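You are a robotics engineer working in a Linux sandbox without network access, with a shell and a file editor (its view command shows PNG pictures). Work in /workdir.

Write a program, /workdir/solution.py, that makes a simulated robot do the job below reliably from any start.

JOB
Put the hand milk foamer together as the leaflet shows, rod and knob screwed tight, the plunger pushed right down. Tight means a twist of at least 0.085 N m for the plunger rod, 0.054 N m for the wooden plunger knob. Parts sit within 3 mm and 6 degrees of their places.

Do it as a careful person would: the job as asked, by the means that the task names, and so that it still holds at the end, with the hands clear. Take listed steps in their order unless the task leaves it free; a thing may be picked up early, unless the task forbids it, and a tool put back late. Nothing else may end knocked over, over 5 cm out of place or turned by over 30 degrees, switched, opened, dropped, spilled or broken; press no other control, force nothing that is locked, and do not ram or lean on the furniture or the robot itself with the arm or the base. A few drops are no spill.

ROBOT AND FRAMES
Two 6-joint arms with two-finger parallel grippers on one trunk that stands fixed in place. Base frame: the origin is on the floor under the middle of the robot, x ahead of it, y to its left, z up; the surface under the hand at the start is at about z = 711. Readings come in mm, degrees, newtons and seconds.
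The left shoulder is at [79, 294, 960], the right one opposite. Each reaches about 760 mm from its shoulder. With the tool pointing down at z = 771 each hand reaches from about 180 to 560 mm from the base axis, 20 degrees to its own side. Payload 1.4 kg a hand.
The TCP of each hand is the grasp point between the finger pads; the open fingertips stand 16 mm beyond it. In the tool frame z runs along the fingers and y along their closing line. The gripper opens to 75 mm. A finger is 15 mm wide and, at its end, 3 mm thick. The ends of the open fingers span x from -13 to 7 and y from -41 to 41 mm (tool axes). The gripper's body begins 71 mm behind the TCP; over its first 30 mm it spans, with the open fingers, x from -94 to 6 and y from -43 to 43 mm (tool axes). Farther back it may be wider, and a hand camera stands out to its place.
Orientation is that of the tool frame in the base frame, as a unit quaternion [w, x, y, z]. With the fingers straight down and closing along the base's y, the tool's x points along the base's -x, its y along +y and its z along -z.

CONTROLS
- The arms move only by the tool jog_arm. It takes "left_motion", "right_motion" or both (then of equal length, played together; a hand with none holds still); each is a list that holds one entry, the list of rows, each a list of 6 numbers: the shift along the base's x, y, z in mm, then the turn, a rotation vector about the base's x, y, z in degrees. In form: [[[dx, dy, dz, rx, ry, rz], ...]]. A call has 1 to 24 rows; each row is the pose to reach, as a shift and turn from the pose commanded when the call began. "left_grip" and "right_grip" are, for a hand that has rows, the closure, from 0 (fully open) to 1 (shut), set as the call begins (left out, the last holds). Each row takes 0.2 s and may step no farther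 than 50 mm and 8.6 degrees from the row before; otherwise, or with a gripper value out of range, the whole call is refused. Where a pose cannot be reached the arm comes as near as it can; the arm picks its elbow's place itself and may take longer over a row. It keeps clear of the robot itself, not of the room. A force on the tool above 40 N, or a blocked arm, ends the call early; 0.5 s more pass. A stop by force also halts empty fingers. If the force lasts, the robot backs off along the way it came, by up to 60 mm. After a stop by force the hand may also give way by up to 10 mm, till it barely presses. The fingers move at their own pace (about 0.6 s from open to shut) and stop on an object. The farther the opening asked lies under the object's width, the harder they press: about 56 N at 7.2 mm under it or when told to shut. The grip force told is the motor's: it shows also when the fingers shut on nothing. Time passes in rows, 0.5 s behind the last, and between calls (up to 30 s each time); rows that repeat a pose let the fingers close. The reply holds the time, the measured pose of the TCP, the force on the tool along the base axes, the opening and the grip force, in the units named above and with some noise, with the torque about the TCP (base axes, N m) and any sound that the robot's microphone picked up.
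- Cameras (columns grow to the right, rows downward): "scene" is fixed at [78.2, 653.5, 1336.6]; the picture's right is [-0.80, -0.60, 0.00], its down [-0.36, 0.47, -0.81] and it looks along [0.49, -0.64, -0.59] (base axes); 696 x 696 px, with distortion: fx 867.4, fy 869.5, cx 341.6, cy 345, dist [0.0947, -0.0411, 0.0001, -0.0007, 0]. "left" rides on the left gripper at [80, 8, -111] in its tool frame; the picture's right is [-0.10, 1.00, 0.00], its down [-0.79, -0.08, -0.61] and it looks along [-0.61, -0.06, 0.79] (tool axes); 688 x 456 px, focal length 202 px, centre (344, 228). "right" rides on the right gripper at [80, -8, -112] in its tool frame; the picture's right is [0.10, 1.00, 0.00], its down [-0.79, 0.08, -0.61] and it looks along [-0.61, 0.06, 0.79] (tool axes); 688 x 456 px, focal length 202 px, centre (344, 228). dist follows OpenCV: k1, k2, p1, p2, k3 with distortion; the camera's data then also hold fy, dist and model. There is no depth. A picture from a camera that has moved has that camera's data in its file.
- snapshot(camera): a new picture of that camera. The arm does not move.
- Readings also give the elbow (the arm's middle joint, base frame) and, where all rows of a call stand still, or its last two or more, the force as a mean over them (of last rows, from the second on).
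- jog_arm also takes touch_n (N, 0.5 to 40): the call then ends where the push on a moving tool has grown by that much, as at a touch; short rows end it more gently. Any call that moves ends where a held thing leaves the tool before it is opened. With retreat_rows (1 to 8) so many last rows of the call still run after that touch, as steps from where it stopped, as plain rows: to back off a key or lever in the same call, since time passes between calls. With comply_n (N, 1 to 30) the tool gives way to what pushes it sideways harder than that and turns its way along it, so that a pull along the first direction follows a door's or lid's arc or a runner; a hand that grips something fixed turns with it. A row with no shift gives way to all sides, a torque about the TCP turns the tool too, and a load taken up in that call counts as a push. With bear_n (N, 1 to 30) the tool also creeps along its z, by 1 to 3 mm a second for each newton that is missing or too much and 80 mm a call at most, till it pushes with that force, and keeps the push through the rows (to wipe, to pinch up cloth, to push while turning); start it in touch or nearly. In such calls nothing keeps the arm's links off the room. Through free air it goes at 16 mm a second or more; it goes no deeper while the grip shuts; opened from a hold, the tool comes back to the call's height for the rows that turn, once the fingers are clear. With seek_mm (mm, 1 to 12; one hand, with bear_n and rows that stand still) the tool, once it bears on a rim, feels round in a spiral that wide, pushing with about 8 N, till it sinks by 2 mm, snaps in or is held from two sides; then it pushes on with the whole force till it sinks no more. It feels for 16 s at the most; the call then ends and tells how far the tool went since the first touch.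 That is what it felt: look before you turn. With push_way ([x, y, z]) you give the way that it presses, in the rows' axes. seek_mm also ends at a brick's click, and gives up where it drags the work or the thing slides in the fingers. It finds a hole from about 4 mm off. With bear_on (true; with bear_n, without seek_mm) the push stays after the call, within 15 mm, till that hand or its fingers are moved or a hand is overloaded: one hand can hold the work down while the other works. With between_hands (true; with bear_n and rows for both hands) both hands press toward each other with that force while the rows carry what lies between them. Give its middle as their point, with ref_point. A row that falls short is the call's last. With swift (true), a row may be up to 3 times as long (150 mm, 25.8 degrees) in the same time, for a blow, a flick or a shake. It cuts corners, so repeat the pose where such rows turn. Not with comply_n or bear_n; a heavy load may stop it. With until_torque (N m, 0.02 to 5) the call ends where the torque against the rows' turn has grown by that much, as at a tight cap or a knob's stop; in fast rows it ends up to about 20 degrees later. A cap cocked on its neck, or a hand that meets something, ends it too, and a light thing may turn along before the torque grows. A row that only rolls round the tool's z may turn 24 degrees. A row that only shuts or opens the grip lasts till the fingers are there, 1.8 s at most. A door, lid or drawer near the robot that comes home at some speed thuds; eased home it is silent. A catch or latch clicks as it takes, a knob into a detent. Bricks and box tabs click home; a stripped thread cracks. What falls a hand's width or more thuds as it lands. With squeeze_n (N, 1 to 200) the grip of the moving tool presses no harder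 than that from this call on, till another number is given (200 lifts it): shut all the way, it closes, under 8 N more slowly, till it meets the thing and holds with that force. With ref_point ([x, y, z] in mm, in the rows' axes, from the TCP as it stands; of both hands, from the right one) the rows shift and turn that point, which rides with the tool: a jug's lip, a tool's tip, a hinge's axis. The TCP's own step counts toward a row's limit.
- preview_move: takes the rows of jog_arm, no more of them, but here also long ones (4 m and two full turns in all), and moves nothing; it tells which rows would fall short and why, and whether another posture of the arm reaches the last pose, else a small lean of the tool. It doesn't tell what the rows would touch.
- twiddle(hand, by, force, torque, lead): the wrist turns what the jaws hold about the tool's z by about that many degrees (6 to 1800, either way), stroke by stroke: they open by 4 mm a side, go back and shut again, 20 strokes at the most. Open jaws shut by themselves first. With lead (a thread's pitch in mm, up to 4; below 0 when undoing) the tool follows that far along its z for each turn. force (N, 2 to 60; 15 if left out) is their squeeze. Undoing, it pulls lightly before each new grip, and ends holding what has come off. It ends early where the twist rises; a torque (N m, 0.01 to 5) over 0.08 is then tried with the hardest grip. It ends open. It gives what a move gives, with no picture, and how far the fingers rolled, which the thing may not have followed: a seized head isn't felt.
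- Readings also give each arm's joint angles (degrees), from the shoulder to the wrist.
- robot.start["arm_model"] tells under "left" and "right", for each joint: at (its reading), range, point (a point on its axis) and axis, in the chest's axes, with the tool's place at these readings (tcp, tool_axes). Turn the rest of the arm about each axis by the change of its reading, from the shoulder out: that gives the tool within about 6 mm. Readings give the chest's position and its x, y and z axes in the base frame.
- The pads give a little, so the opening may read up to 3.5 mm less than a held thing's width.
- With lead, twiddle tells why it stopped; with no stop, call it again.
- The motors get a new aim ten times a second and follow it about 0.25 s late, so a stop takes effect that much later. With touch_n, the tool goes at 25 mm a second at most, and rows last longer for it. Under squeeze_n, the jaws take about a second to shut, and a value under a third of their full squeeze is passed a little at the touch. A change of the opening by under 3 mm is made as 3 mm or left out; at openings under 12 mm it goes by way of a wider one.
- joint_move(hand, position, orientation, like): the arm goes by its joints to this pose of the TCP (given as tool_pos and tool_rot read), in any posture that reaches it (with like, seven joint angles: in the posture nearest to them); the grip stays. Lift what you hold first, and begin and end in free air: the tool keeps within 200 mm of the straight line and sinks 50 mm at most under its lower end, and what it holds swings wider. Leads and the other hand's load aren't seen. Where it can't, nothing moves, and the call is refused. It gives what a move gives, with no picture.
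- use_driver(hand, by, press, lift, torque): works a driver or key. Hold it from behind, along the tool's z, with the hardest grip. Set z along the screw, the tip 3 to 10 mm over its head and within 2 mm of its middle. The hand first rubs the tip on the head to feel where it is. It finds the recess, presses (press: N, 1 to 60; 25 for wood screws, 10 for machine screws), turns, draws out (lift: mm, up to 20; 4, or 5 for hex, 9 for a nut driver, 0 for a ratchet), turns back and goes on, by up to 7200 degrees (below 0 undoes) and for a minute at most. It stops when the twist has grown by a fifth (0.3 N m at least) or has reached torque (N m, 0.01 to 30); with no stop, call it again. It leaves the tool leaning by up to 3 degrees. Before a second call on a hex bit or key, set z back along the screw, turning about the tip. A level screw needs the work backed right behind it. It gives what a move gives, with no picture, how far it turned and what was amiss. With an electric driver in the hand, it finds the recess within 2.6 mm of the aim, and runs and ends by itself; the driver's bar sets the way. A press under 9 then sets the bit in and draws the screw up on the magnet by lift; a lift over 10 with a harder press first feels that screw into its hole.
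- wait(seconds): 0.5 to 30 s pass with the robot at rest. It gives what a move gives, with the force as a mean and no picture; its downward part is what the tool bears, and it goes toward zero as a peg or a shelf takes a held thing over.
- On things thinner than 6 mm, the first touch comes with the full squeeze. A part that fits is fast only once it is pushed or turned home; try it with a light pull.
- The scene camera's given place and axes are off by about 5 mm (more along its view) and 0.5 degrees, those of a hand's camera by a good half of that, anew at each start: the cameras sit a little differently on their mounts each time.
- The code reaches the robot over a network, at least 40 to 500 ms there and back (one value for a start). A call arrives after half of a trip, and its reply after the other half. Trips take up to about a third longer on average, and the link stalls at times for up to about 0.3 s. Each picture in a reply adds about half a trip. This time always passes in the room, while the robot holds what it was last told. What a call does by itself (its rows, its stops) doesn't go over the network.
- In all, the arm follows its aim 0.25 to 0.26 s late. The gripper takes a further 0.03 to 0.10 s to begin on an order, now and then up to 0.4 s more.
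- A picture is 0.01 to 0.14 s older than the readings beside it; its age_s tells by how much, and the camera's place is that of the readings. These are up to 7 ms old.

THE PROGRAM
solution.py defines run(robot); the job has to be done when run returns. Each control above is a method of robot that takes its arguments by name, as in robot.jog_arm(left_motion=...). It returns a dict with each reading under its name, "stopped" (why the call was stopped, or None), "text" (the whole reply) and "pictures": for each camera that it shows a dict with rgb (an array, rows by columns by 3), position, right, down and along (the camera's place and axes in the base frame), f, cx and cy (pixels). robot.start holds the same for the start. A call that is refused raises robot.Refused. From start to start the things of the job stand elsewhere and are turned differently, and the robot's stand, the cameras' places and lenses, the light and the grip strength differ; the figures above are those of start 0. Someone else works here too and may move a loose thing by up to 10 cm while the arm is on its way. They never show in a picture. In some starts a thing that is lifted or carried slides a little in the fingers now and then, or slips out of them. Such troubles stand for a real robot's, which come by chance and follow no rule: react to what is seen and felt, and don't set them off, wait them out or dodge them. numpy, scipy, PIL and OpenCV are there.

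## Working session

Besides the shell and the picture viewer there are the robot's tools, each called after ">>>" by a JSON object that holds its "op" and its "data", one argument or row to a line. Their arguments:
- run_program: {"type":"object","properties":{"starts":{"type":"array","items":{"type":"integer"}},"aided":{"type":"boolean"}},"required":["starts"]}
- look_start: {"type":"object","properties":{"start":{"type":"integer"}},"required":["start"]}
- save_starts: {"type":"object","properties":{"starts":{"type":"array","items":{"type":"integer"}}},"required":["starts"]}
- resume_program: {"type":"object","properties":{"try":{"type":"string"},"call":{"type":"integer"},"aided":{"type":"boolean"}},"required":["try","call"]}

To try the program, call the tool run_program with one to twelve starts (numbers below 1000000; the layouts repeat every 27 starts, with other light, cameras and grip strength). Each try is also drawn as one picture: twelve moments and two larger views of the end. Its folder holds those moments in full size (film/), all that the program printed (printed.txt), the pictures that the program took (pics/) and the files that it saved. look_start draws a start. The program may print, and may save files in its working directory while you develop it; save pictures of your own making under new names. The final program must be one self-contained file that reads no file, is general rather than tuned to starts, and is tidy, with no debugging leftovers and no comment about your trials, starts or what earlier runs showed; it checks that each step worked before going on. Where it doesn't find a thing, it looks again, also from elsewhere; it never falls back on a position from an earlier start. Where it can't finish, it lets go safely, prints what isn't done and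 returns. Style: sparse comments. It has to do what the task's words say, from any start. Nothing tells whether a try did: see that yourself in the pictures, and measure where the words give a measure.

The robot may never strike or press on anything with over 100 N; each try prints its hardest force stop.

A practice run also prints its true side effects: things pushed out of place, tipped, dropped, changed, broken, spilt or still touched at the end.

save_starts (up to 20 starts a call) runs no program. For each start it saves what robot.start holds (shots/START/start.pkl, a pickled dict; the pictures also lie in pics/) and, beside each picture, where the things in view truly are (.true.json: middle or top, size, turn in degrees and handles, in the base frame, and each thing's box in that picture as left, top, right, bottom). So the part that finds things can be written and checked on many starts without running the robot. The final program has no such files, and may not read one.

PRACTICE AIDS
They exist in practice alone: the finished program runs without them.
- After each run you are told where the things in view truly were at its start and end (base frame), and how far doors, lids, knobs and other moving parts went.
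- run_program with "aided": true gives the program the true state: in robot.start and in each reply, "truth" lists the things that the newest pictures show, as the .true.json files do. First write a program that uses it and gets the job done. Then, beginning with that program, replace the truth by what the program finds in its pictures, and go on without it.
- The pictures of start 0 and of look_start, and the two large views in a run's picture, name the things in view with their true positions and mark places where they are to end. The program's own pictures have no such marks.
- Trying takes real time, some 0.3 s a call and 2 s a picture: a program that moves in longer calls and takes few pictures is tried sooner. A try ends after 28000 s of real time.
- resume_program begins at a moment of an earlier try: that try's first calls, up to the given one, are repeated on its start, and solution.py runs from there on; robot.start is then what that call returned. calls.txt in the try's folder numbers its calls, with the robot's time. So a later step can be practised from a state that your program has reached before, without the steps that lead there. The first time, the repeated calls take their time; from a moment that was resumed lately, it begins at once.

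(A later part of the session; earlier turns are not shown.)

```bash
cd /workdir; cat src/c_arm.py; cat dev/trace.py; cat dev/harness.py; cat dev/xt.py; cat dev/xa.py
```

```text
# ---------------------------------------------------------------- the arms

LINKS = np.array([[20, 0, 0], [0, 0, 264], [245, 0, 60], [74, 0, 0], [0, 0, 0], [166.3, 0, -44]], float)
FLANGE = np.array([[0, 0, 1], [0, 1, 0], [-1, 0, 0]], float)
LOWEST = np.array([-140, -80, 30, -85, 5, -116])
HIGHEST = np.array([165, 114, 170, 85, 175, 116])
FRICTION = np.array([0.23, 0.9, 0.32, 0.18, 0.3, 0.25])
COARSENESS = np.array([0.8, 0.1, 0.8, 0.1, 0.1, 0.04])
STIFFNESS = np.array([80, 80, 80, 10, 10, 10]) * RAD
OFFSET_DOUBT = np.array([0.5, 0.5, 0.5, 3.5, 2.5, 2.5])
SAG = np.array([0, 0.04, 0.02, 0.4, 0.7, 0])
PLAY = np.array([0.1, 0, 0, 0.04, 0.05, 0])
PLAY_DOUBT = np.array([0.05, 0, 0, 0.04, 0.04, 0])
BORNE = np.triu(np.ones((6, 5)), -1) * [1.2, 0.9, 0.4, 0.35, 0.6] * 9.81e-3
DAMPING = 0.01
STRAIGHT = 13.8
FULL_WIDTH = 75.0
WANDER = np.array([0.05, 0.04, 0.04, 0.07, 0.06, 0.1, 0.35, 0.35, 0.35])


class Arm:
    """One arm: its nominal kinematics, the errors on top of them as learnt from pictures, and plain moves."""

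    def __init__(self, robot, belief, side):
        self.robot, self.belief, self.side = robot, belief, side
        self.sign = s = 1 if side == 'left' else -1
        self.shoulder = np.round(robot.start['chest position']) + [60, 300 * s, 0]
        self.axes = np.array([[0, 0, -s], [0, 1, 0], [0, 1, 0], [0, 1, 0], [0, 0, s], [-s, 0, 0]], float)
        along = unit(np.array([-0.609, -0.0597 * s, 0.7909]))
        right = unit(np.array([-0.0975 * s, 0.9952, 0]))
        right = unit(right - along * (right @ along))
        self.told_mount = frame([80, 7.8 * s, -110.9], np.c_[right, np.cross(along, right), along])
        self.mount = self.told_mount
        self.joint_slot = belief.add(np.c_[OFFSET_DOUBT, [0.12] * 6, [0.12] * 6, 0.3 * SAG, PLAY_DOUBT].ravel())
        self.base_slot = belief.add([30, 30, 30, 0.2, 0.2, 0.4, 1.5, 1.5, 1.5])
        self.tool_slot = belief.add([0.8, 0.4, 1.0, 0.2, 0.2, 0.2])
        belief.x[self.joint_slot] = np.c_[np.zeros((6, 3)), SAG, PLAY].ravel()
        belief.x[self.base_slot][3:6] = 0.2 * s, -0.45, 0
        belief.x[self.tool_slot][3:] = 0.07, -0.19, 0
        self.wander_slot = belief.add(WANDER)
        self.q, self.lag, self.width, self.torque = None, 0.0, FULL_WIDTH, np.zeros(3)
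        self.lead = np.array([-FRICTION, FRICTION])
        self.read(robot.start)
        self.aim = self.nominal(self.q)
        belief.update(self.jacobian(self.aim[:3, 3])[:3], np.eye(3) / 5 ** 2, np.zeros(3))

    def chain(self, q):
        p, R, points, axes = self.shoulder, np.eye(3), [], []
        for axis, link, angle in zip(self.axes, LINKS, q - [0, 0, 90, 0, 90, 0]):
            points.append(p)
            axes.append(R @ axis)
            R = R @ rot(axis * angle)
            p = p + R @ link
        return frame(p, R @ FLANGE), np.array(points), np.array(axes)

    def nominal(self, q):
        return self.chain(q)[0]

    def joints(self, T):
        """The readings for a nominal pose, or None."""
        R, s = T[:3, :3], self.sign
        wrist = T[:3, 3] - R @ [44, 0, 166.3] - self.shoulder
        az = np.arctan2(wrist[1], wrist[0]) / RAD
        Q = rot([0, 0, -az]) @ R
        pitch = (np.arctan2(-Q[2, 2], Q[0, 2]) / RAD + 90) % 360 - 90
        yaw = np.arcsin(np.clip(Q[1, 2], -1, 1)) / RAD
        M = (rot([0, pitch, 0]) @ rot([0, 0, yaw])).T @ Q
        out = np.hypot(wrist[0], wrist[1]) - 20 - 74 * np.cos(pitch * RAD)
        up = wrist[2] + 74 * np.sin(pitch * RAD)
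        upper, fore, span = 264.0, np.hypot(245, 60), np.hypot(out, up)
        if not upper - fore < span < upper + fore:
            return None
        q2 = 90 - (np.arctan2(up, out) + np.arccos((upper ** 2 + span ** 2 - fore ** 2) / (2 * upper * span))) / RAD
        q3 = 180 + (np.arctan2(60, 245) - np.arccos((upper ** 2 + fore ** 2 - span ** 2) / (2 * upper * fore))) / RAD
        return np.array([-s * az, q2, q3, pitch - q2 - q3 + 90, 90 + s * yaw, -s * np.arctan2(M[2, 1], M[1, 1]) / RAD])

    def error_terms(self, q):
        """What each joint's error depends on: its angle, load and play, and a seeming shift of the whole arm."""
        T, points, axes = self.chain(q)
        centres = np.vstack([(points[1:4] + points[2:5]) / 2, points[4] + np.outer([30, 90], T[:3, 2])])
        lever = BORNE @ centres - BORNE.sum(1)[:, None] * points
        load = lever[:, 0] * axes[:, 1] - lever[:, 1] * axes[:, 0]
        terms = np.c_[np.ones(6), np.sin(q * RAD), np.cos(q * RAD), load, np.r_[self.lag, np.tanh(load[1:] / 0.03)]]
        J = np.c_[np.cross(axes, T[:3, 3] - points) / 1000, axes]
        return terms, J @ np.linalg.inv(J.T @ J + DAMPING ** 2 * np.eye(6))[:, :3] / 1000 / RAD

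    def bend(self, q):
        """The part of the joints' errors that grows as the elbow straightens; it follows the posture only slowly."""
        return self.error_terms(q)[1] @ self.belief.x[self.base_slot][:3]

    def true_chain(self, q):
        x, (terms, give) = self.belief.x, self.error_terms(q)
        wander, base, tool = x[self.wander_slot], x[self.base_slot], x[self.tool_slot]
        q = q + np.sum(terms * x[self.joint_slot].reshape(terms.shape), 1) + wander[:6] + give @ base[:3]
        T, points, axes = self.chain(q)
        B = shifted(turned(np.eye(4), rot(base[3:6]), self.shoulder), base[6:] + wander[6:])
        return B @ T @ frame(tool[:3], rot(tool[3:])), carry(B, points), axes @ B[:3, :3].T

    def pose(self, q=None):
        return self.true_chain(self.q if q is None else q)[0]

    def camera(self):
        return self.pose() @ self.mount

    def jacobian(self, at):
        (T, points, axes), (terms, give) = self.true_chain(self.q), self.error_terms(self.q)
        each = np.c_[RAD * np.cross(axes, at - points), axes].T
        J = np.zeros((6, len(self.belief.x)))
        J[:, self.joint_slot] = (each[:, :, None] * terms).reshape(6, -1)
        J[:, self.base_slot] = np.c_[each @ give, twist_map(np.eye(3), self.shoulder, at)[:, 3:], np.eye(6, 3)]
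        J[:, self.tool_slot] = twist_map(T[:3, :3], T[:3, 3], at)
        J[:, self.wander_slot] = np.c_[each, np.eye(6, 3)]
        return J

    def solve(self, T, within=0.05):
        """The readings at which the tool truly has the pose T, or None."""
        guess = T @ inverse(self.pose()) @ self.nominal(self.q)
        if self.joints(guess) is None:
            guess = shifted(guess, 45 * unit(self.shoulder - T[:3, 3]))
        for _ in range(10):
            q = self.joints(guess)
            if q is None or np.any((q < LOWEST - 10) | (q > HIGHEST + 10)):
                return None
            error = inverse(self.pose(q)) @ T
            if norm(error[:3, 3]) + 3 * norm(rotvec(error[:3, :3])) < within:
                sound = np.all((q > LOWEST) & (q < HIGHEST)) and abs(self.bend(q)[2]) < 0.55 * (q[2] - STRAIGHT)
                return q if sound else None
            guess = guess @ error
        return None

    def moved_to(self, q):
        if self.q is not None:
            change = np.abs(q - self.q)
            keep = np.exp(-np.r_[change[:6] / 25 + change.sum() / 300, [change.sum() / 150] * 3] - 0.002)
            self.belief.fade(self.wander_slot, keep, WANDER * np.sqrt(1 - keep ** 2))
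            self.lag = float(np.clip(self.lag - (q - self.q)[0] / PLAY[0], -1, 1))
            self.belief.fade(self.wander_slot, 1.0, np.eye(9)[0] * min(0.06, 0.015 + 0.02 * change.sum()))
        self.q = q

    def read(self, reply):
        s = self.side
        q = np.delete(reply[s + '_joint angles'], 2)
        T, points, axes = self.chain(q)
        J = RAD * np.cross(axes, T[:3, 3] - points)
        self.moved_to(q + J @ np.linalg.solve(J.T @ J + 3 * np.eye(3), reply[s + '_tool_pos'] - T[:3, 3]))
        self.width = reply[s + '_gripper_width']
        self.torque = np.array(reply[s + '_torque'])

    def picture(self):
        picture = Picture(self.robot.snapshot(camera=self.side)['pictures'][self.side])
        picture.mask_hand(self.mount, self.width)
        return picture

    def send(self, aims, width=None, **options):
        """Commands a list of joint aims, one a row, in as many calls as it takes."""
        if width is not None:
            options[self.side + '_grip'] = float(np.clip(1 - width / FULL_WIDTH, 0, 1))
        poses, last = [], self.aim
        for q in aims:
            T = self.nominal(q)
            shift, turn = T[:3, 3] - last[:3, 3], rotvec(T[:3, :3] @ last[:3, :3].T)
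            count = int(max(norm(shift) / 45, norm(turn) / 8.2) / (3 if options.get('swift') else 1)) + 1
            poses += [frame(last[:3, 3] + shift * k / count, rot(turn * k / count) @ last[:3, :3])
                      for k in range(1, count + 1)]
            last = T
        while poses:
            size = 24
            while any(norm(rotvec(T[:3, :3] @ self.aim[:3, :3].T)) > 170 for T in poses[:size]):
                size -= 1
            part, poses = poses[:size], poses[size:]
            rows = [[*map(float, T[:3, 3] - self.aim[:3, 3]), *map(float, rotvec(T[:3, :3] @ self.aim[:3, :3].T))]
                    for T in part]
            reply = self.robot.jog_arm(**{self.side + '_motion': [rows]}, **options)
            self.read(reply)
            self.aim = part[-1]
            if reply['stopped']:
                self.aim = self.nominal(self.q)
                return reply
        return reply

    def leading(self, way):
        """How far each joint's aim has to lie ahead for it to move that way (-1 to 1) against its friction."""
        return self.lead.mean(0) + way * (self.lead[1] - self.lead[0]) / 2

    def pressing(self, q, force):
        """How far the aims have to lie from the posture q for the tool to press straight down with that force."""
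        if not force:
            return 0.0
        T, points, axes = self.true_chain(q)
        return -force * np.cross(axes, T[:3, 3] - points)[:, 2] / 1000 / STIFFNESS

    def follow(self, waypoints, step=30.0, turn=6.0, press=0.0, rest=True, **options):
        """Moves through joint waypoints and comes to rest."""
        path = [self.q]
        for q in waypoints:
            a, b = self.nominal(path[-1]), self.nominal(q)
            count = int(max(norm(b[:3, 3] - a[:3, 3]) / step, np.abs(q - path[-1]).max() / turn,
                            np.abs(self.bend(q) - self.bend(path[-1])).max() / 0.5)) + 1
            path += list(np.linspace(path[-1], q, count + 1)[1:])
        aims, way = [], np.zeros(6)
        for a, b in zip(path, path[1:]):
            way = np.clip(way + 25 * (b - a), -1, 1)
            aims.append(b + self.leading(way) + self.pressing(b, press))
        eased = aims[-1] + self.leading(0.3 * way) - self.leading(way)
        return self.send(aims + ([aims[-1]] * 3 + [eased] if rest else []), **options)

    def lean(self, before, after, **options):
        """Changes the force with which the tool presses down, where it stands."""
        forces = np.linspace(before, after, 2 + int(abs(after - before) / 4))[1:]
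        return self.send([self.q + self.leading(0) + self.pressing(self.q, f) for f in forces], **options)

    def nudge(self, change, learn=True, **options):
        """Moves the joints by a little, and learns their friction from where they stop."""
        start, way = self.q, np.sign(change) * (np.abs(change) > 0.02)
        aims = [start + change * t + self.leading(way * (1 if t else 0.8)) for t in (0, 0.4, 0.8, 1, 1, 1)]
        reply = self.send(aims + [start + change + self.leading(0.3 * way)], **options)
        for j in np.flatnonzero(way * learn):
            self.lead[int(way[j] > 0), j] += 0.35 * np.clip((start + change - self.q)[j], -0.3, 0.3)
        return reply

    def inch(self, at, shift, turn=(0, 0, 0), **options):
        """Shifts a point by a few millimetres, with the joints that do so most finely."""
        weight = np.array([1, 1, 0.5, 0.2, 0.2, 0])
        A, wanted = self.rates(at) * weight[:, None], np.r_[shift, turn] * weight
        change = np.linalg.solve(A.T @ A + np.diag(COARSENESS ** 2), A.T @ wanted)
        change[[0, 2]] *= np.abs(change[[0, 2]]) > 0.2
        free, fixed = [1, 3, 4, 5], A[:, [0, 2]] @ change[[0, 2]]
        A = A[:, free]
        change[free] = np.linalg.solve(A.T @ A + np.diag(COARSENESS[free] ** 2), A.T @ (wanted - fixed))
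        return self.nudge(change, **options)

    def rates(self, at):
        """The shift of a point and the turn for one degree of each joint, as columns."""
        _, points, axes = self.true_chain(self.q)
        return np.c_[RAD * np.cross(axes, at - points), axes].T

    def line(self, T, start=None, step=10.0):
        """Joint waypoints along the straight line to the true pose T, or None. It may begin just out of reach."""
        A = self.pose() if start is None else start
        shift, turn = T[:3, 3] - A[:3, 3], rotvec(T[:3, :3] @ A[:3, :3].T)
        count = int(max(norm(shift) / step, norm(turn) / 8)) + 1
        path = [self.solve(frame(A[:3, 3] + shift * k / count, rot(turn * k / count) @ A[:3, :3]))
                for k in range(1, count + 1)]
        while len(path) > max(1, count - 2) and path[0] is None:
            del path[0]
        return None if any(q is None for q in path) else path

    def slide(self, T, step=10.0, **options):
        path = self.line(T, step=max(step, 4))
        if path is None:
            raise Trouble(f'the {self.side} arm cannot reach')
        return self.follow(path, step + 0.5, **options)

    def grip(self, width, **options):
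        q = self.joints(self.aim)
        return self.send([q], width, **options)
def _wrap(cls, name, after):
    f = getattr(cls, name)
    def g(s, *a, **k):
        r = f(s, *a, **k); after(s, r, *a, **k); return r
    setattr(cls, name, g)
def _T(w, n): return true_pose(w.robot.truth, n) if n in TRUE or n == 'handle' else None
def _v(v, d=0): return '(' + ','.join(f'{x:.{d}f}' for x in v) + ')'
def _t(w, n):
    T = _T(w, n); t = w.robot.truth.get(TRUE.get(n)) or {}
    return '' if T is None else f"@{_v(T[:3, 3])}" + (f"t{t['tilt']}" if t.get('tilt') else '')
def _r(w, a, b):
    A, B = _T(w, a), _T(w, b)
    return '' if A is None or B is None else 't' + _v(A[:3, 3] - B[:3, 3])
def _m(*bs): return 'm' + ','.join('-' if b.match is None else '%.0f' % (100 * b.match) for b in bs)
def _s(b): return 's-' if b.score is None else 's%.0f' % (100 * b.score)
def _p(s, *a): print(f'[{(s.world if hasattr(s, "world") else s).robot.n}]', *a)
_wrap(Finder, 'survey', lambda s, r: _p(s, 'survey err', ' '.join('%.0f' % norm(b.point() - _T(s.world, b.name)[:3, 3]) if _T(s.world, b.name) is not None else '?' for b in s.world.things.values()), 'bounds', _v([s.world.front, s.world.back, s.world.left_end])))
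_wrap(Finder, 'locate', lambda s, r, p, b, least, near=None: (s.world.robot.n > 20 or not r) and _p(s, 'LOCATE', b.name, r, len(p), _v(b.point()), _s(b), _m(b), _t(s.world, b.name)))
_wrap(Hands, 'take', lambda s, r, b, e: _p(s, 'took', b.name, s.way.part.name[:3], s.way.arm.side[0] + str(s.way.pitch), 'w', s.way.arm.width, 'tilt%.0f' % tilt(b.pose()), _m(b), _s(b), _t(s.world, b.name)))
_wrap(Hands, 'bring', lambda s, r, *a: r and _p(s, 'brought', _v(s.held.point()), 'tilt%.0f' % tilt(s.held.pose()), _m(s.held), _s(s.held), _t(s.world, s.held.name)))
def _down(s, spots, f=Hands.set_down):
    b = s.held; f(s, spots); _p(s, 'down', b.name, _v(s.spot.point()), _v(b.point()), _t(s.world, b.name))
Hands.set_down = _down
_wrap(Hands, 'watch', lambda s, r, t, d, *a: _p(s, ' w%.1f' % d, s.held.name[:3], 'b' + _v(s.held.point() - t.point(), 1), _r(s.world, s.held.name, t.name), _m(s.held, t), _s(t.root()), _t(s.world, t.name)))
_wrap(World, 'compare', lambda s, r, *a: _p(s, ' COMPARE stay %.2f risen %.2f' % tuple(r), _t(s, 'plate')))
_wrap(Job, 'fit', lambda s, r, n: _p(s, 'fitted', n, _v(s.world[n].local()[:3, 3], 1), _r(s.world, n, FITS[n].target), _m(s.world[n]), _t(s.world, n)))
_wrap(Hands, 'sweep', lambda s, r, b, *a: _p(s, 'sweep', b.name, r and (r[0], r[1].side, '%.0f' % (180 - tilt(r.grip)))))
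def _rel(w, n):
    t = w.robot.truth; o = {'rod': 'plate', 'knob': 'rod'}[n]
    return (t[TRUE[n]]['yaw'] - t[TRUE[o]]['yaw']) % 360 if t else 0
_wrap(Job, 'turn', lambda s, r, sw, F, a: _p(s, ' stroke', sw.part.name, F, '%.0f tw%.2f' % r, 'z%.1f' % sw.part.local()[2, 3], _m(sw.part), _s(sw.part.root()), 'rel%.0f' % _rel(s.world, sw.part.name), _t(s.world, sw.part.name)))
def cp(j, tag=''):
    save_state(j, f'cp{j.world.robot.n}.pkl'); print(f'== cp {j.world.robot.n} {tag} t={j.world.robot.t}')
def _track(s, arm, picture, b, f=World.track):
    T = b.pose(); r = f(s, arm, picture, b); M = b.pose(); d = M[:3, 3] - T[:3, 3]; a = norm(rotvec(M[:3, :3] @ T[:3, :3].T))
    if norm(d) > 3.5 or a > 4: _p(s, 'JUMP', b.name, _v(d), '%.0f°' % a, 's%.0f' % (100 * r), 'now', _v(b.point()), 't%.0f' % tilt(M), _t(s, b.name))
    return r
World.track = _track

# ================= dev harness
import pickle as _pk, time as _tm, sys as _sys, os as _os, json as _js, traceback as _tb
np.set_printoptions(precision=2, suppress=True, linewidth=200)
def tilt(T): return np.arccos(np.clip(T[2, 2], -1, 1)) / RAD
class Tap:
    def __init__(s, robot, n=0):
        s._r = robot; s.start = robot.start; s.Refused = robot.Refused; s.n = n; s.log = []; s.truth = {}; s.note(robot.start); s.t = 0
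    def note(s, r):
        t = r.get('truth') or []
        if isinstance(t, dict): t = t.get('things') or [x for v in t.values() for x in (v['things'] if isinstance(v, dict) else v)]
        for x in t: s.truth[x['name']] = x
    def __getattr__(s, name):
        f = getattr(s._r, name)
        def call(**kw):
            s.n += 1
            r = f(**kw); s.note(r); s.t = r.get('time', s.t)
            s.log.append((s.n, name, kw, {k: v for k, v in r.items() if k != 'pictures'}))
            if r.get('stopped'): print(f'  [{s.n}] STOP', r['stopped'])
            extra = [l for l in r.get('text', '').split('\n') if not l.startswith(('stops so far', 'left_', 'right_', 'time', 'chest', 'left joints', 'right joints'))]
            extra = [l for l in extra if 'stops so far' not in l and 'stopped in' not in l]
            if name != 'snapshot' and extra: print(f'  [{s.n}]', ' | '.join(extra)[:400])
            return r
        return call
class _Pk(_pk.Pickler):
    def persistent_id(s, o):
        if isinstance(o, Tap): return 'robot'
        if isinstance(o, Picture): return 'none'
        if isinstance(o, type) and globals().get(o.__name__) is o: return 'class ' + o.__name__
        for k, v in SHAPES.items():
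            if o is v: return 'shape ' + k
def save_state(o, name):
    with open(name, 'wb') as f: _Pk(f).dump(o)
def load_state(name, robot):
    class U(_pk.Unpickler):
        def persistent_load(s, k): return robot if k == 'robot' else None if k == 'none' else globals()[k[6:]] if k.startswith('class') else SHAPES[k[6:]]
    return U(open(name, 'rb')).load()
def checkpoint(w, tag=''):
    save_state(w, f'cp{w.robot.n}.pkl'); print(f'== checkpoint {w.robot.n} {tag} t={w.robot.t}')
_look, _pic = World.look, Arm.picture
def _picture(s, shot=None):
    if shot is None: p = _pic(s)
    else: p = Picture(shot); p.mask_hand(s.mount, s.width)
    p.n = s.robot.n if shot is None else 0; p.q = s.q.copy(); return p
def _logged_look(s, arm, *restless, **k):
    picture = _look(s, arm, *restless, **k)
    seen = {b.name: b.match for b in s.present() if b.match is not None}
    LOOKS.append(dict(n=picture.n, side=arm.side, q=arm.q.copy(), lag=arm.lag, cam=arm.camera(), mount=arm.mount, width=arm.width, seen=seen, poses={b.name: b.pose() for b in s.present()}, held=[b.name for b in s.present() if b.rides_on(arm)], score={b.name: b.score for b in restless}))
    return picture
LOOKS, SAVE_LOOKS, VERBOSE = [], False, False
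World.look, Arm.picture = _logged_look, _picture
TRUE = {'holder': 'copper beaker holder', 'beaker': 'foamer beaker', 'plate': 'plunger foot plate', 'black disc': 'black mesh disc', 'red disc': 'red mesh disc', 'spacer': 'blue spacer', 'rod': 'plunger rod', 'stand': 'rod stand', 'lid': 'copper foamer lid', 'knob': 'wooden plunger knob'}
def true_pose(truth, name):
    t = truth.get(TRUE['holder' if name == 'handle' else name])
    if t is None: return None
    R = rot([0, 0, t['yaw']]); p = np.array([*t['centre'][:2], t['foot_top_z'][0]], float)
    if name in ('holder', 'handle'): p += R[:, 0] * (-17.5 + (HANDLE_OUT if name == 'handle' else 0))
    return frame(p, R)
def init_from_truth(w, truth):
    for name in TRUE:
        T = true_pose(truth, name)
        if T is not None: w[name].put(None, T, [.6, .6, .1 if T[2, 3] < 712 else .5, .1, .1, 2])
    w['handle'].put(w['holder'], frame([HANDLE_OUT, 0, 0]), [1, .1, 1, 0, 0, 0])
    init_fixtures(w, truth)
def init_fixtures(w, truth):
    t = truth.get('disc rest') or dict(centre=(np.array(truth['black mesh disc']['centre']) + truth['red mesh disc']['centre']) / 2, yaw=truth['red mesh disc']['yaw']); w.fixtures['rest'] = Block([-75, -25, 0], [75, 25, 12]), frame([*t['centre'][:2], TABLE], rot([0, 0, t['yaw']]))
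    if 'bamboo plant' in truth:
        t = truth['bamboo plant']; w.fixtures['plant'] = Lathe((0, 0), (56, 0), (56, 90), (30, 90), (30, 250), (75, 250), (75, 380), (100, 380), (100, 620), (0, 620)), frame([*t['centre'][:2], TABLE])
        x, y = t['centre'][:2]; w.fixtures['leaflet'] = Block([0, -210, 0], [30, 210, 300]), frame([x + 28, y + 275, TABLE], rot([0, 20, 0]))
def tr(w, *names):
    return ' | '.join(f"{n} {w.robot.truth[TRUE[n]]['centre'][:2]} y{w.robot.truth[TRUE[n]]['yaw']:.0f} z{w.robot.truth[TRUE[n]]['foot_top_z']} t{w.robot.truth[TRUE[n]].get('tilt')}" for n in names)
def harness(robot, f, n=0, quiet=False):
    tap = Tap(robot, n); t0 = _tm.time(); out = _sys.stdout
    if quiet: _sys.stdout = open('trace.txt', 'w', buffering=1)
    try: f(tap)
    except Exception: print(_tb.format_exc())
    _pk.dump((tap.log, LOOKS), open('log.pkl', 'wb')); _sys.stdout = out
    if quiet: print(open('trace.txt').read().strip().split('\n')[-1][:150])
    print('real', round(_tm.time() - t0), 'sim', tap.t, 'calls', tap.n)
def topple(j, name, rng):
    w, h = j.world, j.hands; b = w[name]
    spots, gap = j.free_spots(b); far = j.shoulder_distances(spots).min(0)
    need = {'rod': 75, 'beaker': 55, 'holder': 45}.get(name, 35)
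    merit = np.minimum(gap, need) + np.minimum(w.inside(spots), 80) / 2 - np.maximum(far - 500, 0) + 12 * rng.random(len(gap))
    errands = j.best_spots(spots, np.where(gap > 12, merit, -np.inf))
    h.take(b, errands); arm = h.way.arm
    lean = {'rod': 35, 'beaker': 50, 'holder': 35, 'knob': 65, 'spacer': 70}[name]
    for e, sign in itertools.product(errands, rng.permutation([1, -1])):
        G = h.upright(); hinge = sign * G[:3, 1]
        if name == 'holder': hinge = np.cross(UP, b.pose()[:3, 0])
        G = turned(G, rot(lean * hinge), np.zeros(3)); c = b.shape.corner; s, k = np.sin(lean * RAD), np.cos(lean * RAD)
        top = rot(lean * hinge) @ UP * [1, 1, 0]
        G = shifted(G, (np.max(c[:, 0] * s - c[:, 1] * k) + 4) * UP - unit(top) * b.shape.height / 2 * (name != 'holder'))
        st = w.stances(arm, e.goal, G, (0, 22), width=opened(h.way.width))
        for i in rng.permutation(len(st))[:4]:
            path = w.plan(arm, shifted(st[i][1], 22 * UP), TABLE + h.way.low + 60)
            if path:
                w.make_room(arm); w.go(arm, path); arm.slide(st[i][1], 5); w.look(arm)
                print('release', name, b.point(), 'top', b.pose()[:3, 2])
                b.hand_to(None); b.known = False; h.way = h.held = None
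                h.open_and_rise(arm, opened(b.shape.radius * 2 if name != 'holder' else 20)); w.robot.wait(seconds=3); arm.picture()
                print(w.robot.truth[TRUE[name]])
                if name in ('rod', 'beaker', 'holder'):
                    t = w.robot.truth[TRUE[name]]; w.fixtures['x' + name] = Lathe((0, 0), (55, 0), (55, 60 if name != 'rod' else 15), (0, 60)), frame([*t['centre'][:2], TABLE])
                else:
                    t = w.robot.truth[TRUE[name]]; w.fixtures['x' + name] = Lathe((0, 0), (15, 0), (15, 27), (0, 27)), frame([*t['centre'][:2], TABLE])
                return
    print('cannot topple', name); h.set_down(errands)
def exp(robot):
    j = Job(robot); w = j.world; j.finder.survey(); rng = np.random.default_rng(int(abs(w['lid'].point()[1])))
    for name in ('rod', 'beaker', 'holder', 'knob', 'spacer'):
        try: topple(j, name, rng)
        except Trouble as e: print('trouble', name, e)
        cp(j, name)
    for a in w.arms: w.park(a)
    cp(j, 'toppled')
    views = j.finder.tour(LOOKOUTS[0]); keep = [(a.side, q, p.n, p.camera, a.mount, a.width) for a, q, p in views]
    for name in ('knob', 'spacer'):
        at = np.r_[robot.truth[TRUE[name]]['centre'][:2], TABLE]; arm = min(w.arms, key=lambda a: norm(a.shoulder - at))
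        for pitch in (0, 30):
            st = w.stances(arm, at, hold(45, pitch), (0, 10), width=60)
            for _, T in st[:1] + st[-1:]:
                try: w.make_room(arm); w.travel(arm, T, width=60); p = w.look(arm); keep.append((arm.side, arm.q, p.n, p.camera, arm.mount, arm.width, name))
                except Trouble as e: print(e)
    _pk.dump((keep, robot.truth), open('views.pkl', 'wb')); cp(j, 'end')
    for name in ('rod', 'beaker', 'holder', 'knob', 'spacer'): t = robot.truth[TRUE[name]]; print(name, t['centre'], t.get('tilt'), end=' | ')
def run(robot): harness(robot, exp, quiet=True)
def exp(robot, j=None, first=0):
    j = j or Job(robot)
    for i, (label, step, *args) in list(enumerate(j.steps()))[first:]:
        j.step = i; cp(j, f'{i} {label}')
        trouble = j.attempt(step, *args)
        if trouble: break
    cp(j, 'end'); left = j.attempt(j.leave)
    print(f'FAILED {label}: {trouble}' if trouble else 'ALL DONE', left or '')
def run(robot): harness(robot, exp, quiet=True)
```

```bash
cd /workdir; cat dev/ed.py; cat dev/fake.py; cat dev/fakeall.sh; cat dev/fb3.py; cat dev/fallbench.py; nproc
```

```text
def sub(f,a,b,n=1):
    import glob
    f=glob.glob('/workdir/src/'+f+'*')[0] if '/' not in f else f
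    s=open(f).read(); assert s.count(a)==n,(f,a,s.count(a)); open(f,'w').write(s.replace(a,b))
"""offline planning test with an ideal robot: python3 dev/fake.py 0,1,2 [v]"""
import sys,pickle,json,glob,time,os,subprocess
os.chdir('/workdir'); src=''.join(open(f).read() for f in sorted(glob.glob(os.environ.get('SRC','src')+'/*.py')))+open('dev/harness.py').read()
exec(compile(src,'sol','exec'))
V=len(sys.argv)>2
def truth_of(s):
    t={}
    for k in (s+27,s):
        for f in glob.glob(f'shots/{k}/pics/*.true.json'):
            j=json.load(open(f)); j=j['things'] if isinstance(j,dict) else j
            for x in j: t[x['name']]=x
    return t
class R:
    Refused=KeyboardInterrupt
    def __init__(s,n): s.start=pickle.load(open(f'shots/{n}/start.pkl','rb')); s.truth=truth_of(n); s.n=0; s.t=0
def follow(s,way,*a,**k):
    if k.get('width'): s.width=k['width']
    w=JOB.world
    if w.group(s) and len(way)>3:
        b=JOB.hands.held; L=inverse(s.pose())@b.pose(); qs=[s.q]+list(way)
        X=np.array([(s.pose(q)@L)[:3,3] for a,c in zip(qs,qs[1:]) for q in np.linspace(a,c,5)]); d=norm(np.diff(X,axis=0),axis=1); ins=np.minimum(X[1:,0]-w.front,w.left_end-X[1:,1])
        EXPO[:]+=[d.sum(),d@(ins<10),d@(X[1:,2]-TABLE>70),d@(X[1:,2]-TABLE>130)]
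        if d@(ins<10)>20: OUT.append('EDGE%d'%ins.min())
    s.q=way[-1]; return dict(stopped=None)
def inch(s,at,shift,turn=(0,0,0),**k):
    H=JOB.hands
    if H.held and H.held.name in THREADS and JOB.world[FITS[H.held.name].target].known:
        f=FITS[H.held.name]; p=H.held.seen_from(JOB.world[f.target])
        if norm(p[:2])<5: shift=np.r_[shift[:2],max(shift[2],f.seat-p[2])]
    q=s.solve(shifted(s.pose(),shift))
    if q is None: raise Trouble('inch')
    s.q=q
def grip(s,width,**k): s.width=width
def shut(s,arm,part,width,sq): arm.width=width
Arm.follow,Arm.inch,Arm.grip,Arm.lean,Hands.shut=follow,inch,grip,lambda *a,**k:0,shut
Arm.picture=lambda s:type("P",(),dict(maps={}))()
def look(s,arm,*a,**k):
    for b in s.present(): b.match=1.; b.score=.5
World.look=look; World.snap=lambda *a,**k:None; World.compare=lambda *a:(0,1); World.calibrate=lambda *a:0
def survey(s):
    w=s.world; t=w.robot.truth
    if 'bamboo plant' not in t: t['bamboo plant']=dict(centre=PLANTS[N%27])
    s.tour(LOOKOUTS[0])
    init_from_truth(w,t); w.fixtures={}
    if not w['stand'].known: w['stand'].put(None,shifted(w['rod'].pose(),-6*UP),np.ones(6))
    w['rod'].put(w['stand'],frame(6*UP),np.ones(6))
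    for a in w.arms: a.torque=np.array([0,0,.2])
    x,y=t['bamboo plant']['centre'][:2]; w.fixtures['plant']=PLANT,frame([x-float(os.environ.get("PX",4)),y+float(os.environ.get("PY",4)),TABLE])
    Finder.table_beyond=staticmethod(lambda p,line,way: (line[0,0]-(x-250)-3) if way[0] else (y+487-3-line[0,1]))
    s.find_bounds([]); s.find_rest()
Finder.survey=survey
PLANTS={20:(630,-187),25:(680,-137),26:(680,-187)}
_take,_down,_sweep,_bring=Hands.take,Hands.set_down,Hands.sweep,Hands.bring
def take(s,b,e): _take(s,b,e); way=s.way; OUT.append(f'{b.name[:3]}{"H" if way.part.name=="handle" else ""}:{way.arm.side[0].upper()}{way.pitch}/{way.merit:.0f}')
def down(s,spots): b=s.held; _down(s,spots); OUT.append('>(%d,%d)'%tuple(b.point()[:2]))
def sweep(s,*a): r=_sweep(s,*a); OUT.append(f'~{r[1].side[0]}{r[0]}p{180-tilt(r.grip):.0f}' if r else '~NONE'); return r
Hands.take,Hands.set_down,Hands.sweep=take,down,sweep
for N in (range(27) if sys.argv[1]=='all' else eval('['+sys.argv[1]+']')):
    OUT=[]; EXPO=np.zeros(4); t0=time.time(); JOB=Job(R(N))
    try:
        for label,f,*a in JOB.steps(): f(*a)
        JOB.leave()
    except Trouble as e:
        OUT.append(f'FAIL {label}: {e}')
        if V: print(_tb.format_exc()[-600:])
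    print(N,' '.join(OUT),EXPO.round(),f'[{time.time()-t0:.0f}s]',flush=True)
cd /workdir; (python3 dev/fake.py 0,1,2,3,4,5,6,7,8,9,10,11,12,13 > /tmp/f1.txt 2>&1 &  python3 dev/fake.py 14,15,16,17,18,19,20,21,22,23,24,25,26 > /tmp/f2.txt 2>&1; wait); cat /tmp/f1.txt /tmp/f2.txt
exec(open('/workdir/dev/fallbench.py').read().split("\nif __na"+"me__")[0])
for s,name in ((0,'knob'),(2,'knob'),(21,'knob'),(0,'spacer'),(2,'spacer'),(12,'spacer'),(21,'spacer')):
    j,w,V,truth=load(s); b=w[name]; t=truth[TRUE[name]]; b.known=True; b.parent=None; c=np.r_[t['centre'][:2],TABLE]
    print(s,name,t['centre'],t.get('tilt')); lies=[np.eye(4)]+j.finder.falls(b); t0=_tm.time()
    span=np.arange(-6,6.1,.5); shifts=box_points(span,span,[0]); A=[];B=[]
    for arm,q,p,nm in V:
        if nm!=name: continue
        arm.moved_to(q); arm.width=60; w.snap(arm,p); j.finder.place(b,shifted(lies[0],c)); w.look(arm,b,picture=p); spot=np.r_[b.point()[:2],TABLE]; A.append([]);B.append([])
        for lie in lies:
            r=w.rate(p,b,shifted(lie,spot)@inverse(b.pose()),shifts,p.free)[0]; A[-1].append(r.max())
            b.put(None,shifted(lie,spot+shifts[r.argmax()]),[1,1,.3,.1,.1,.1]); B[-1].append(w.measure(arm,p,b,learn=False) or 0)
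    A,B=np.array(A),np.array(B)
    for lab,S in (('rate',A),('share',B),('prod',A*B)):
        S=S.mean(0); print('  ',lab,' '.join('t%.0f y%.0f %.3f |'%(tilt(lies[i]),np.arctan2(*lies[i][1::-1,2])/RAD%360,S[i]) for i in np.argsort(-S)[:6]),'up %.3f'%S[0])
    print('  %.0fs'%(_tm.time()-t0))
exec(open('/workdir/dev/off.py').read().split("\nif __na"+"me__")[0])
def load(s):
    r=f'40:{s}'; d=rundir(r); n=max(int(os.path.basename(f)[2:-4]) for f in glob.glob(d+'/cp*.pkl'))
    j=load_state(f'{d}/cp{n}.pkl',None); w=j.world; keep,truth=_pk.load(open(d+'/views.pkl','rb'))
    for k in [k for k in w.fixtures if k[0]=='x']: del w.fixtures[k]
    V=[]
    for side,q,n,cam,mount,width,*name in keep:
        p=Picture(shot(r,n,side)); p.mask_hand(mount,width); p.camera=cam; p.n=n; V.append((w.left if side=='left' else w.right,q,p,name[0] if name else None))
    return j,w,V,truth
if __name__=='__main__':
    ims=[];L=[]
    for s in (0,2,12,21):
        j,w,V,truth=load(s)
        for name in sys.argv[1].split(','):
            c=np.array(truth[TRUE[name]]['centre']); row=[]
            for a,q,p,nm in V:
                X=carry(inverse(p.camera),c); u=p.project(X)
                if p.shows(X) and nm in (None,name): row.append((norm(X),p,u))
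            for d,p,u in sorted(row,key=lambda r:r[0])[:4]:
                h=float(sys.argv[2])*p.f/d; im=overlay(type('W',(),dict(present=lambda s:[]))(),a,p,(u[0]-h,u[1]-h,u[0]+h,u[1]+h),170/h,dots=False)
                ims.append(im[::-1,::-1]); L.append(f'{s} {name} {d:.0f} t{truth[TRUE[name]].get("tilt")}')
    sheet(ims,L,4)
2
```

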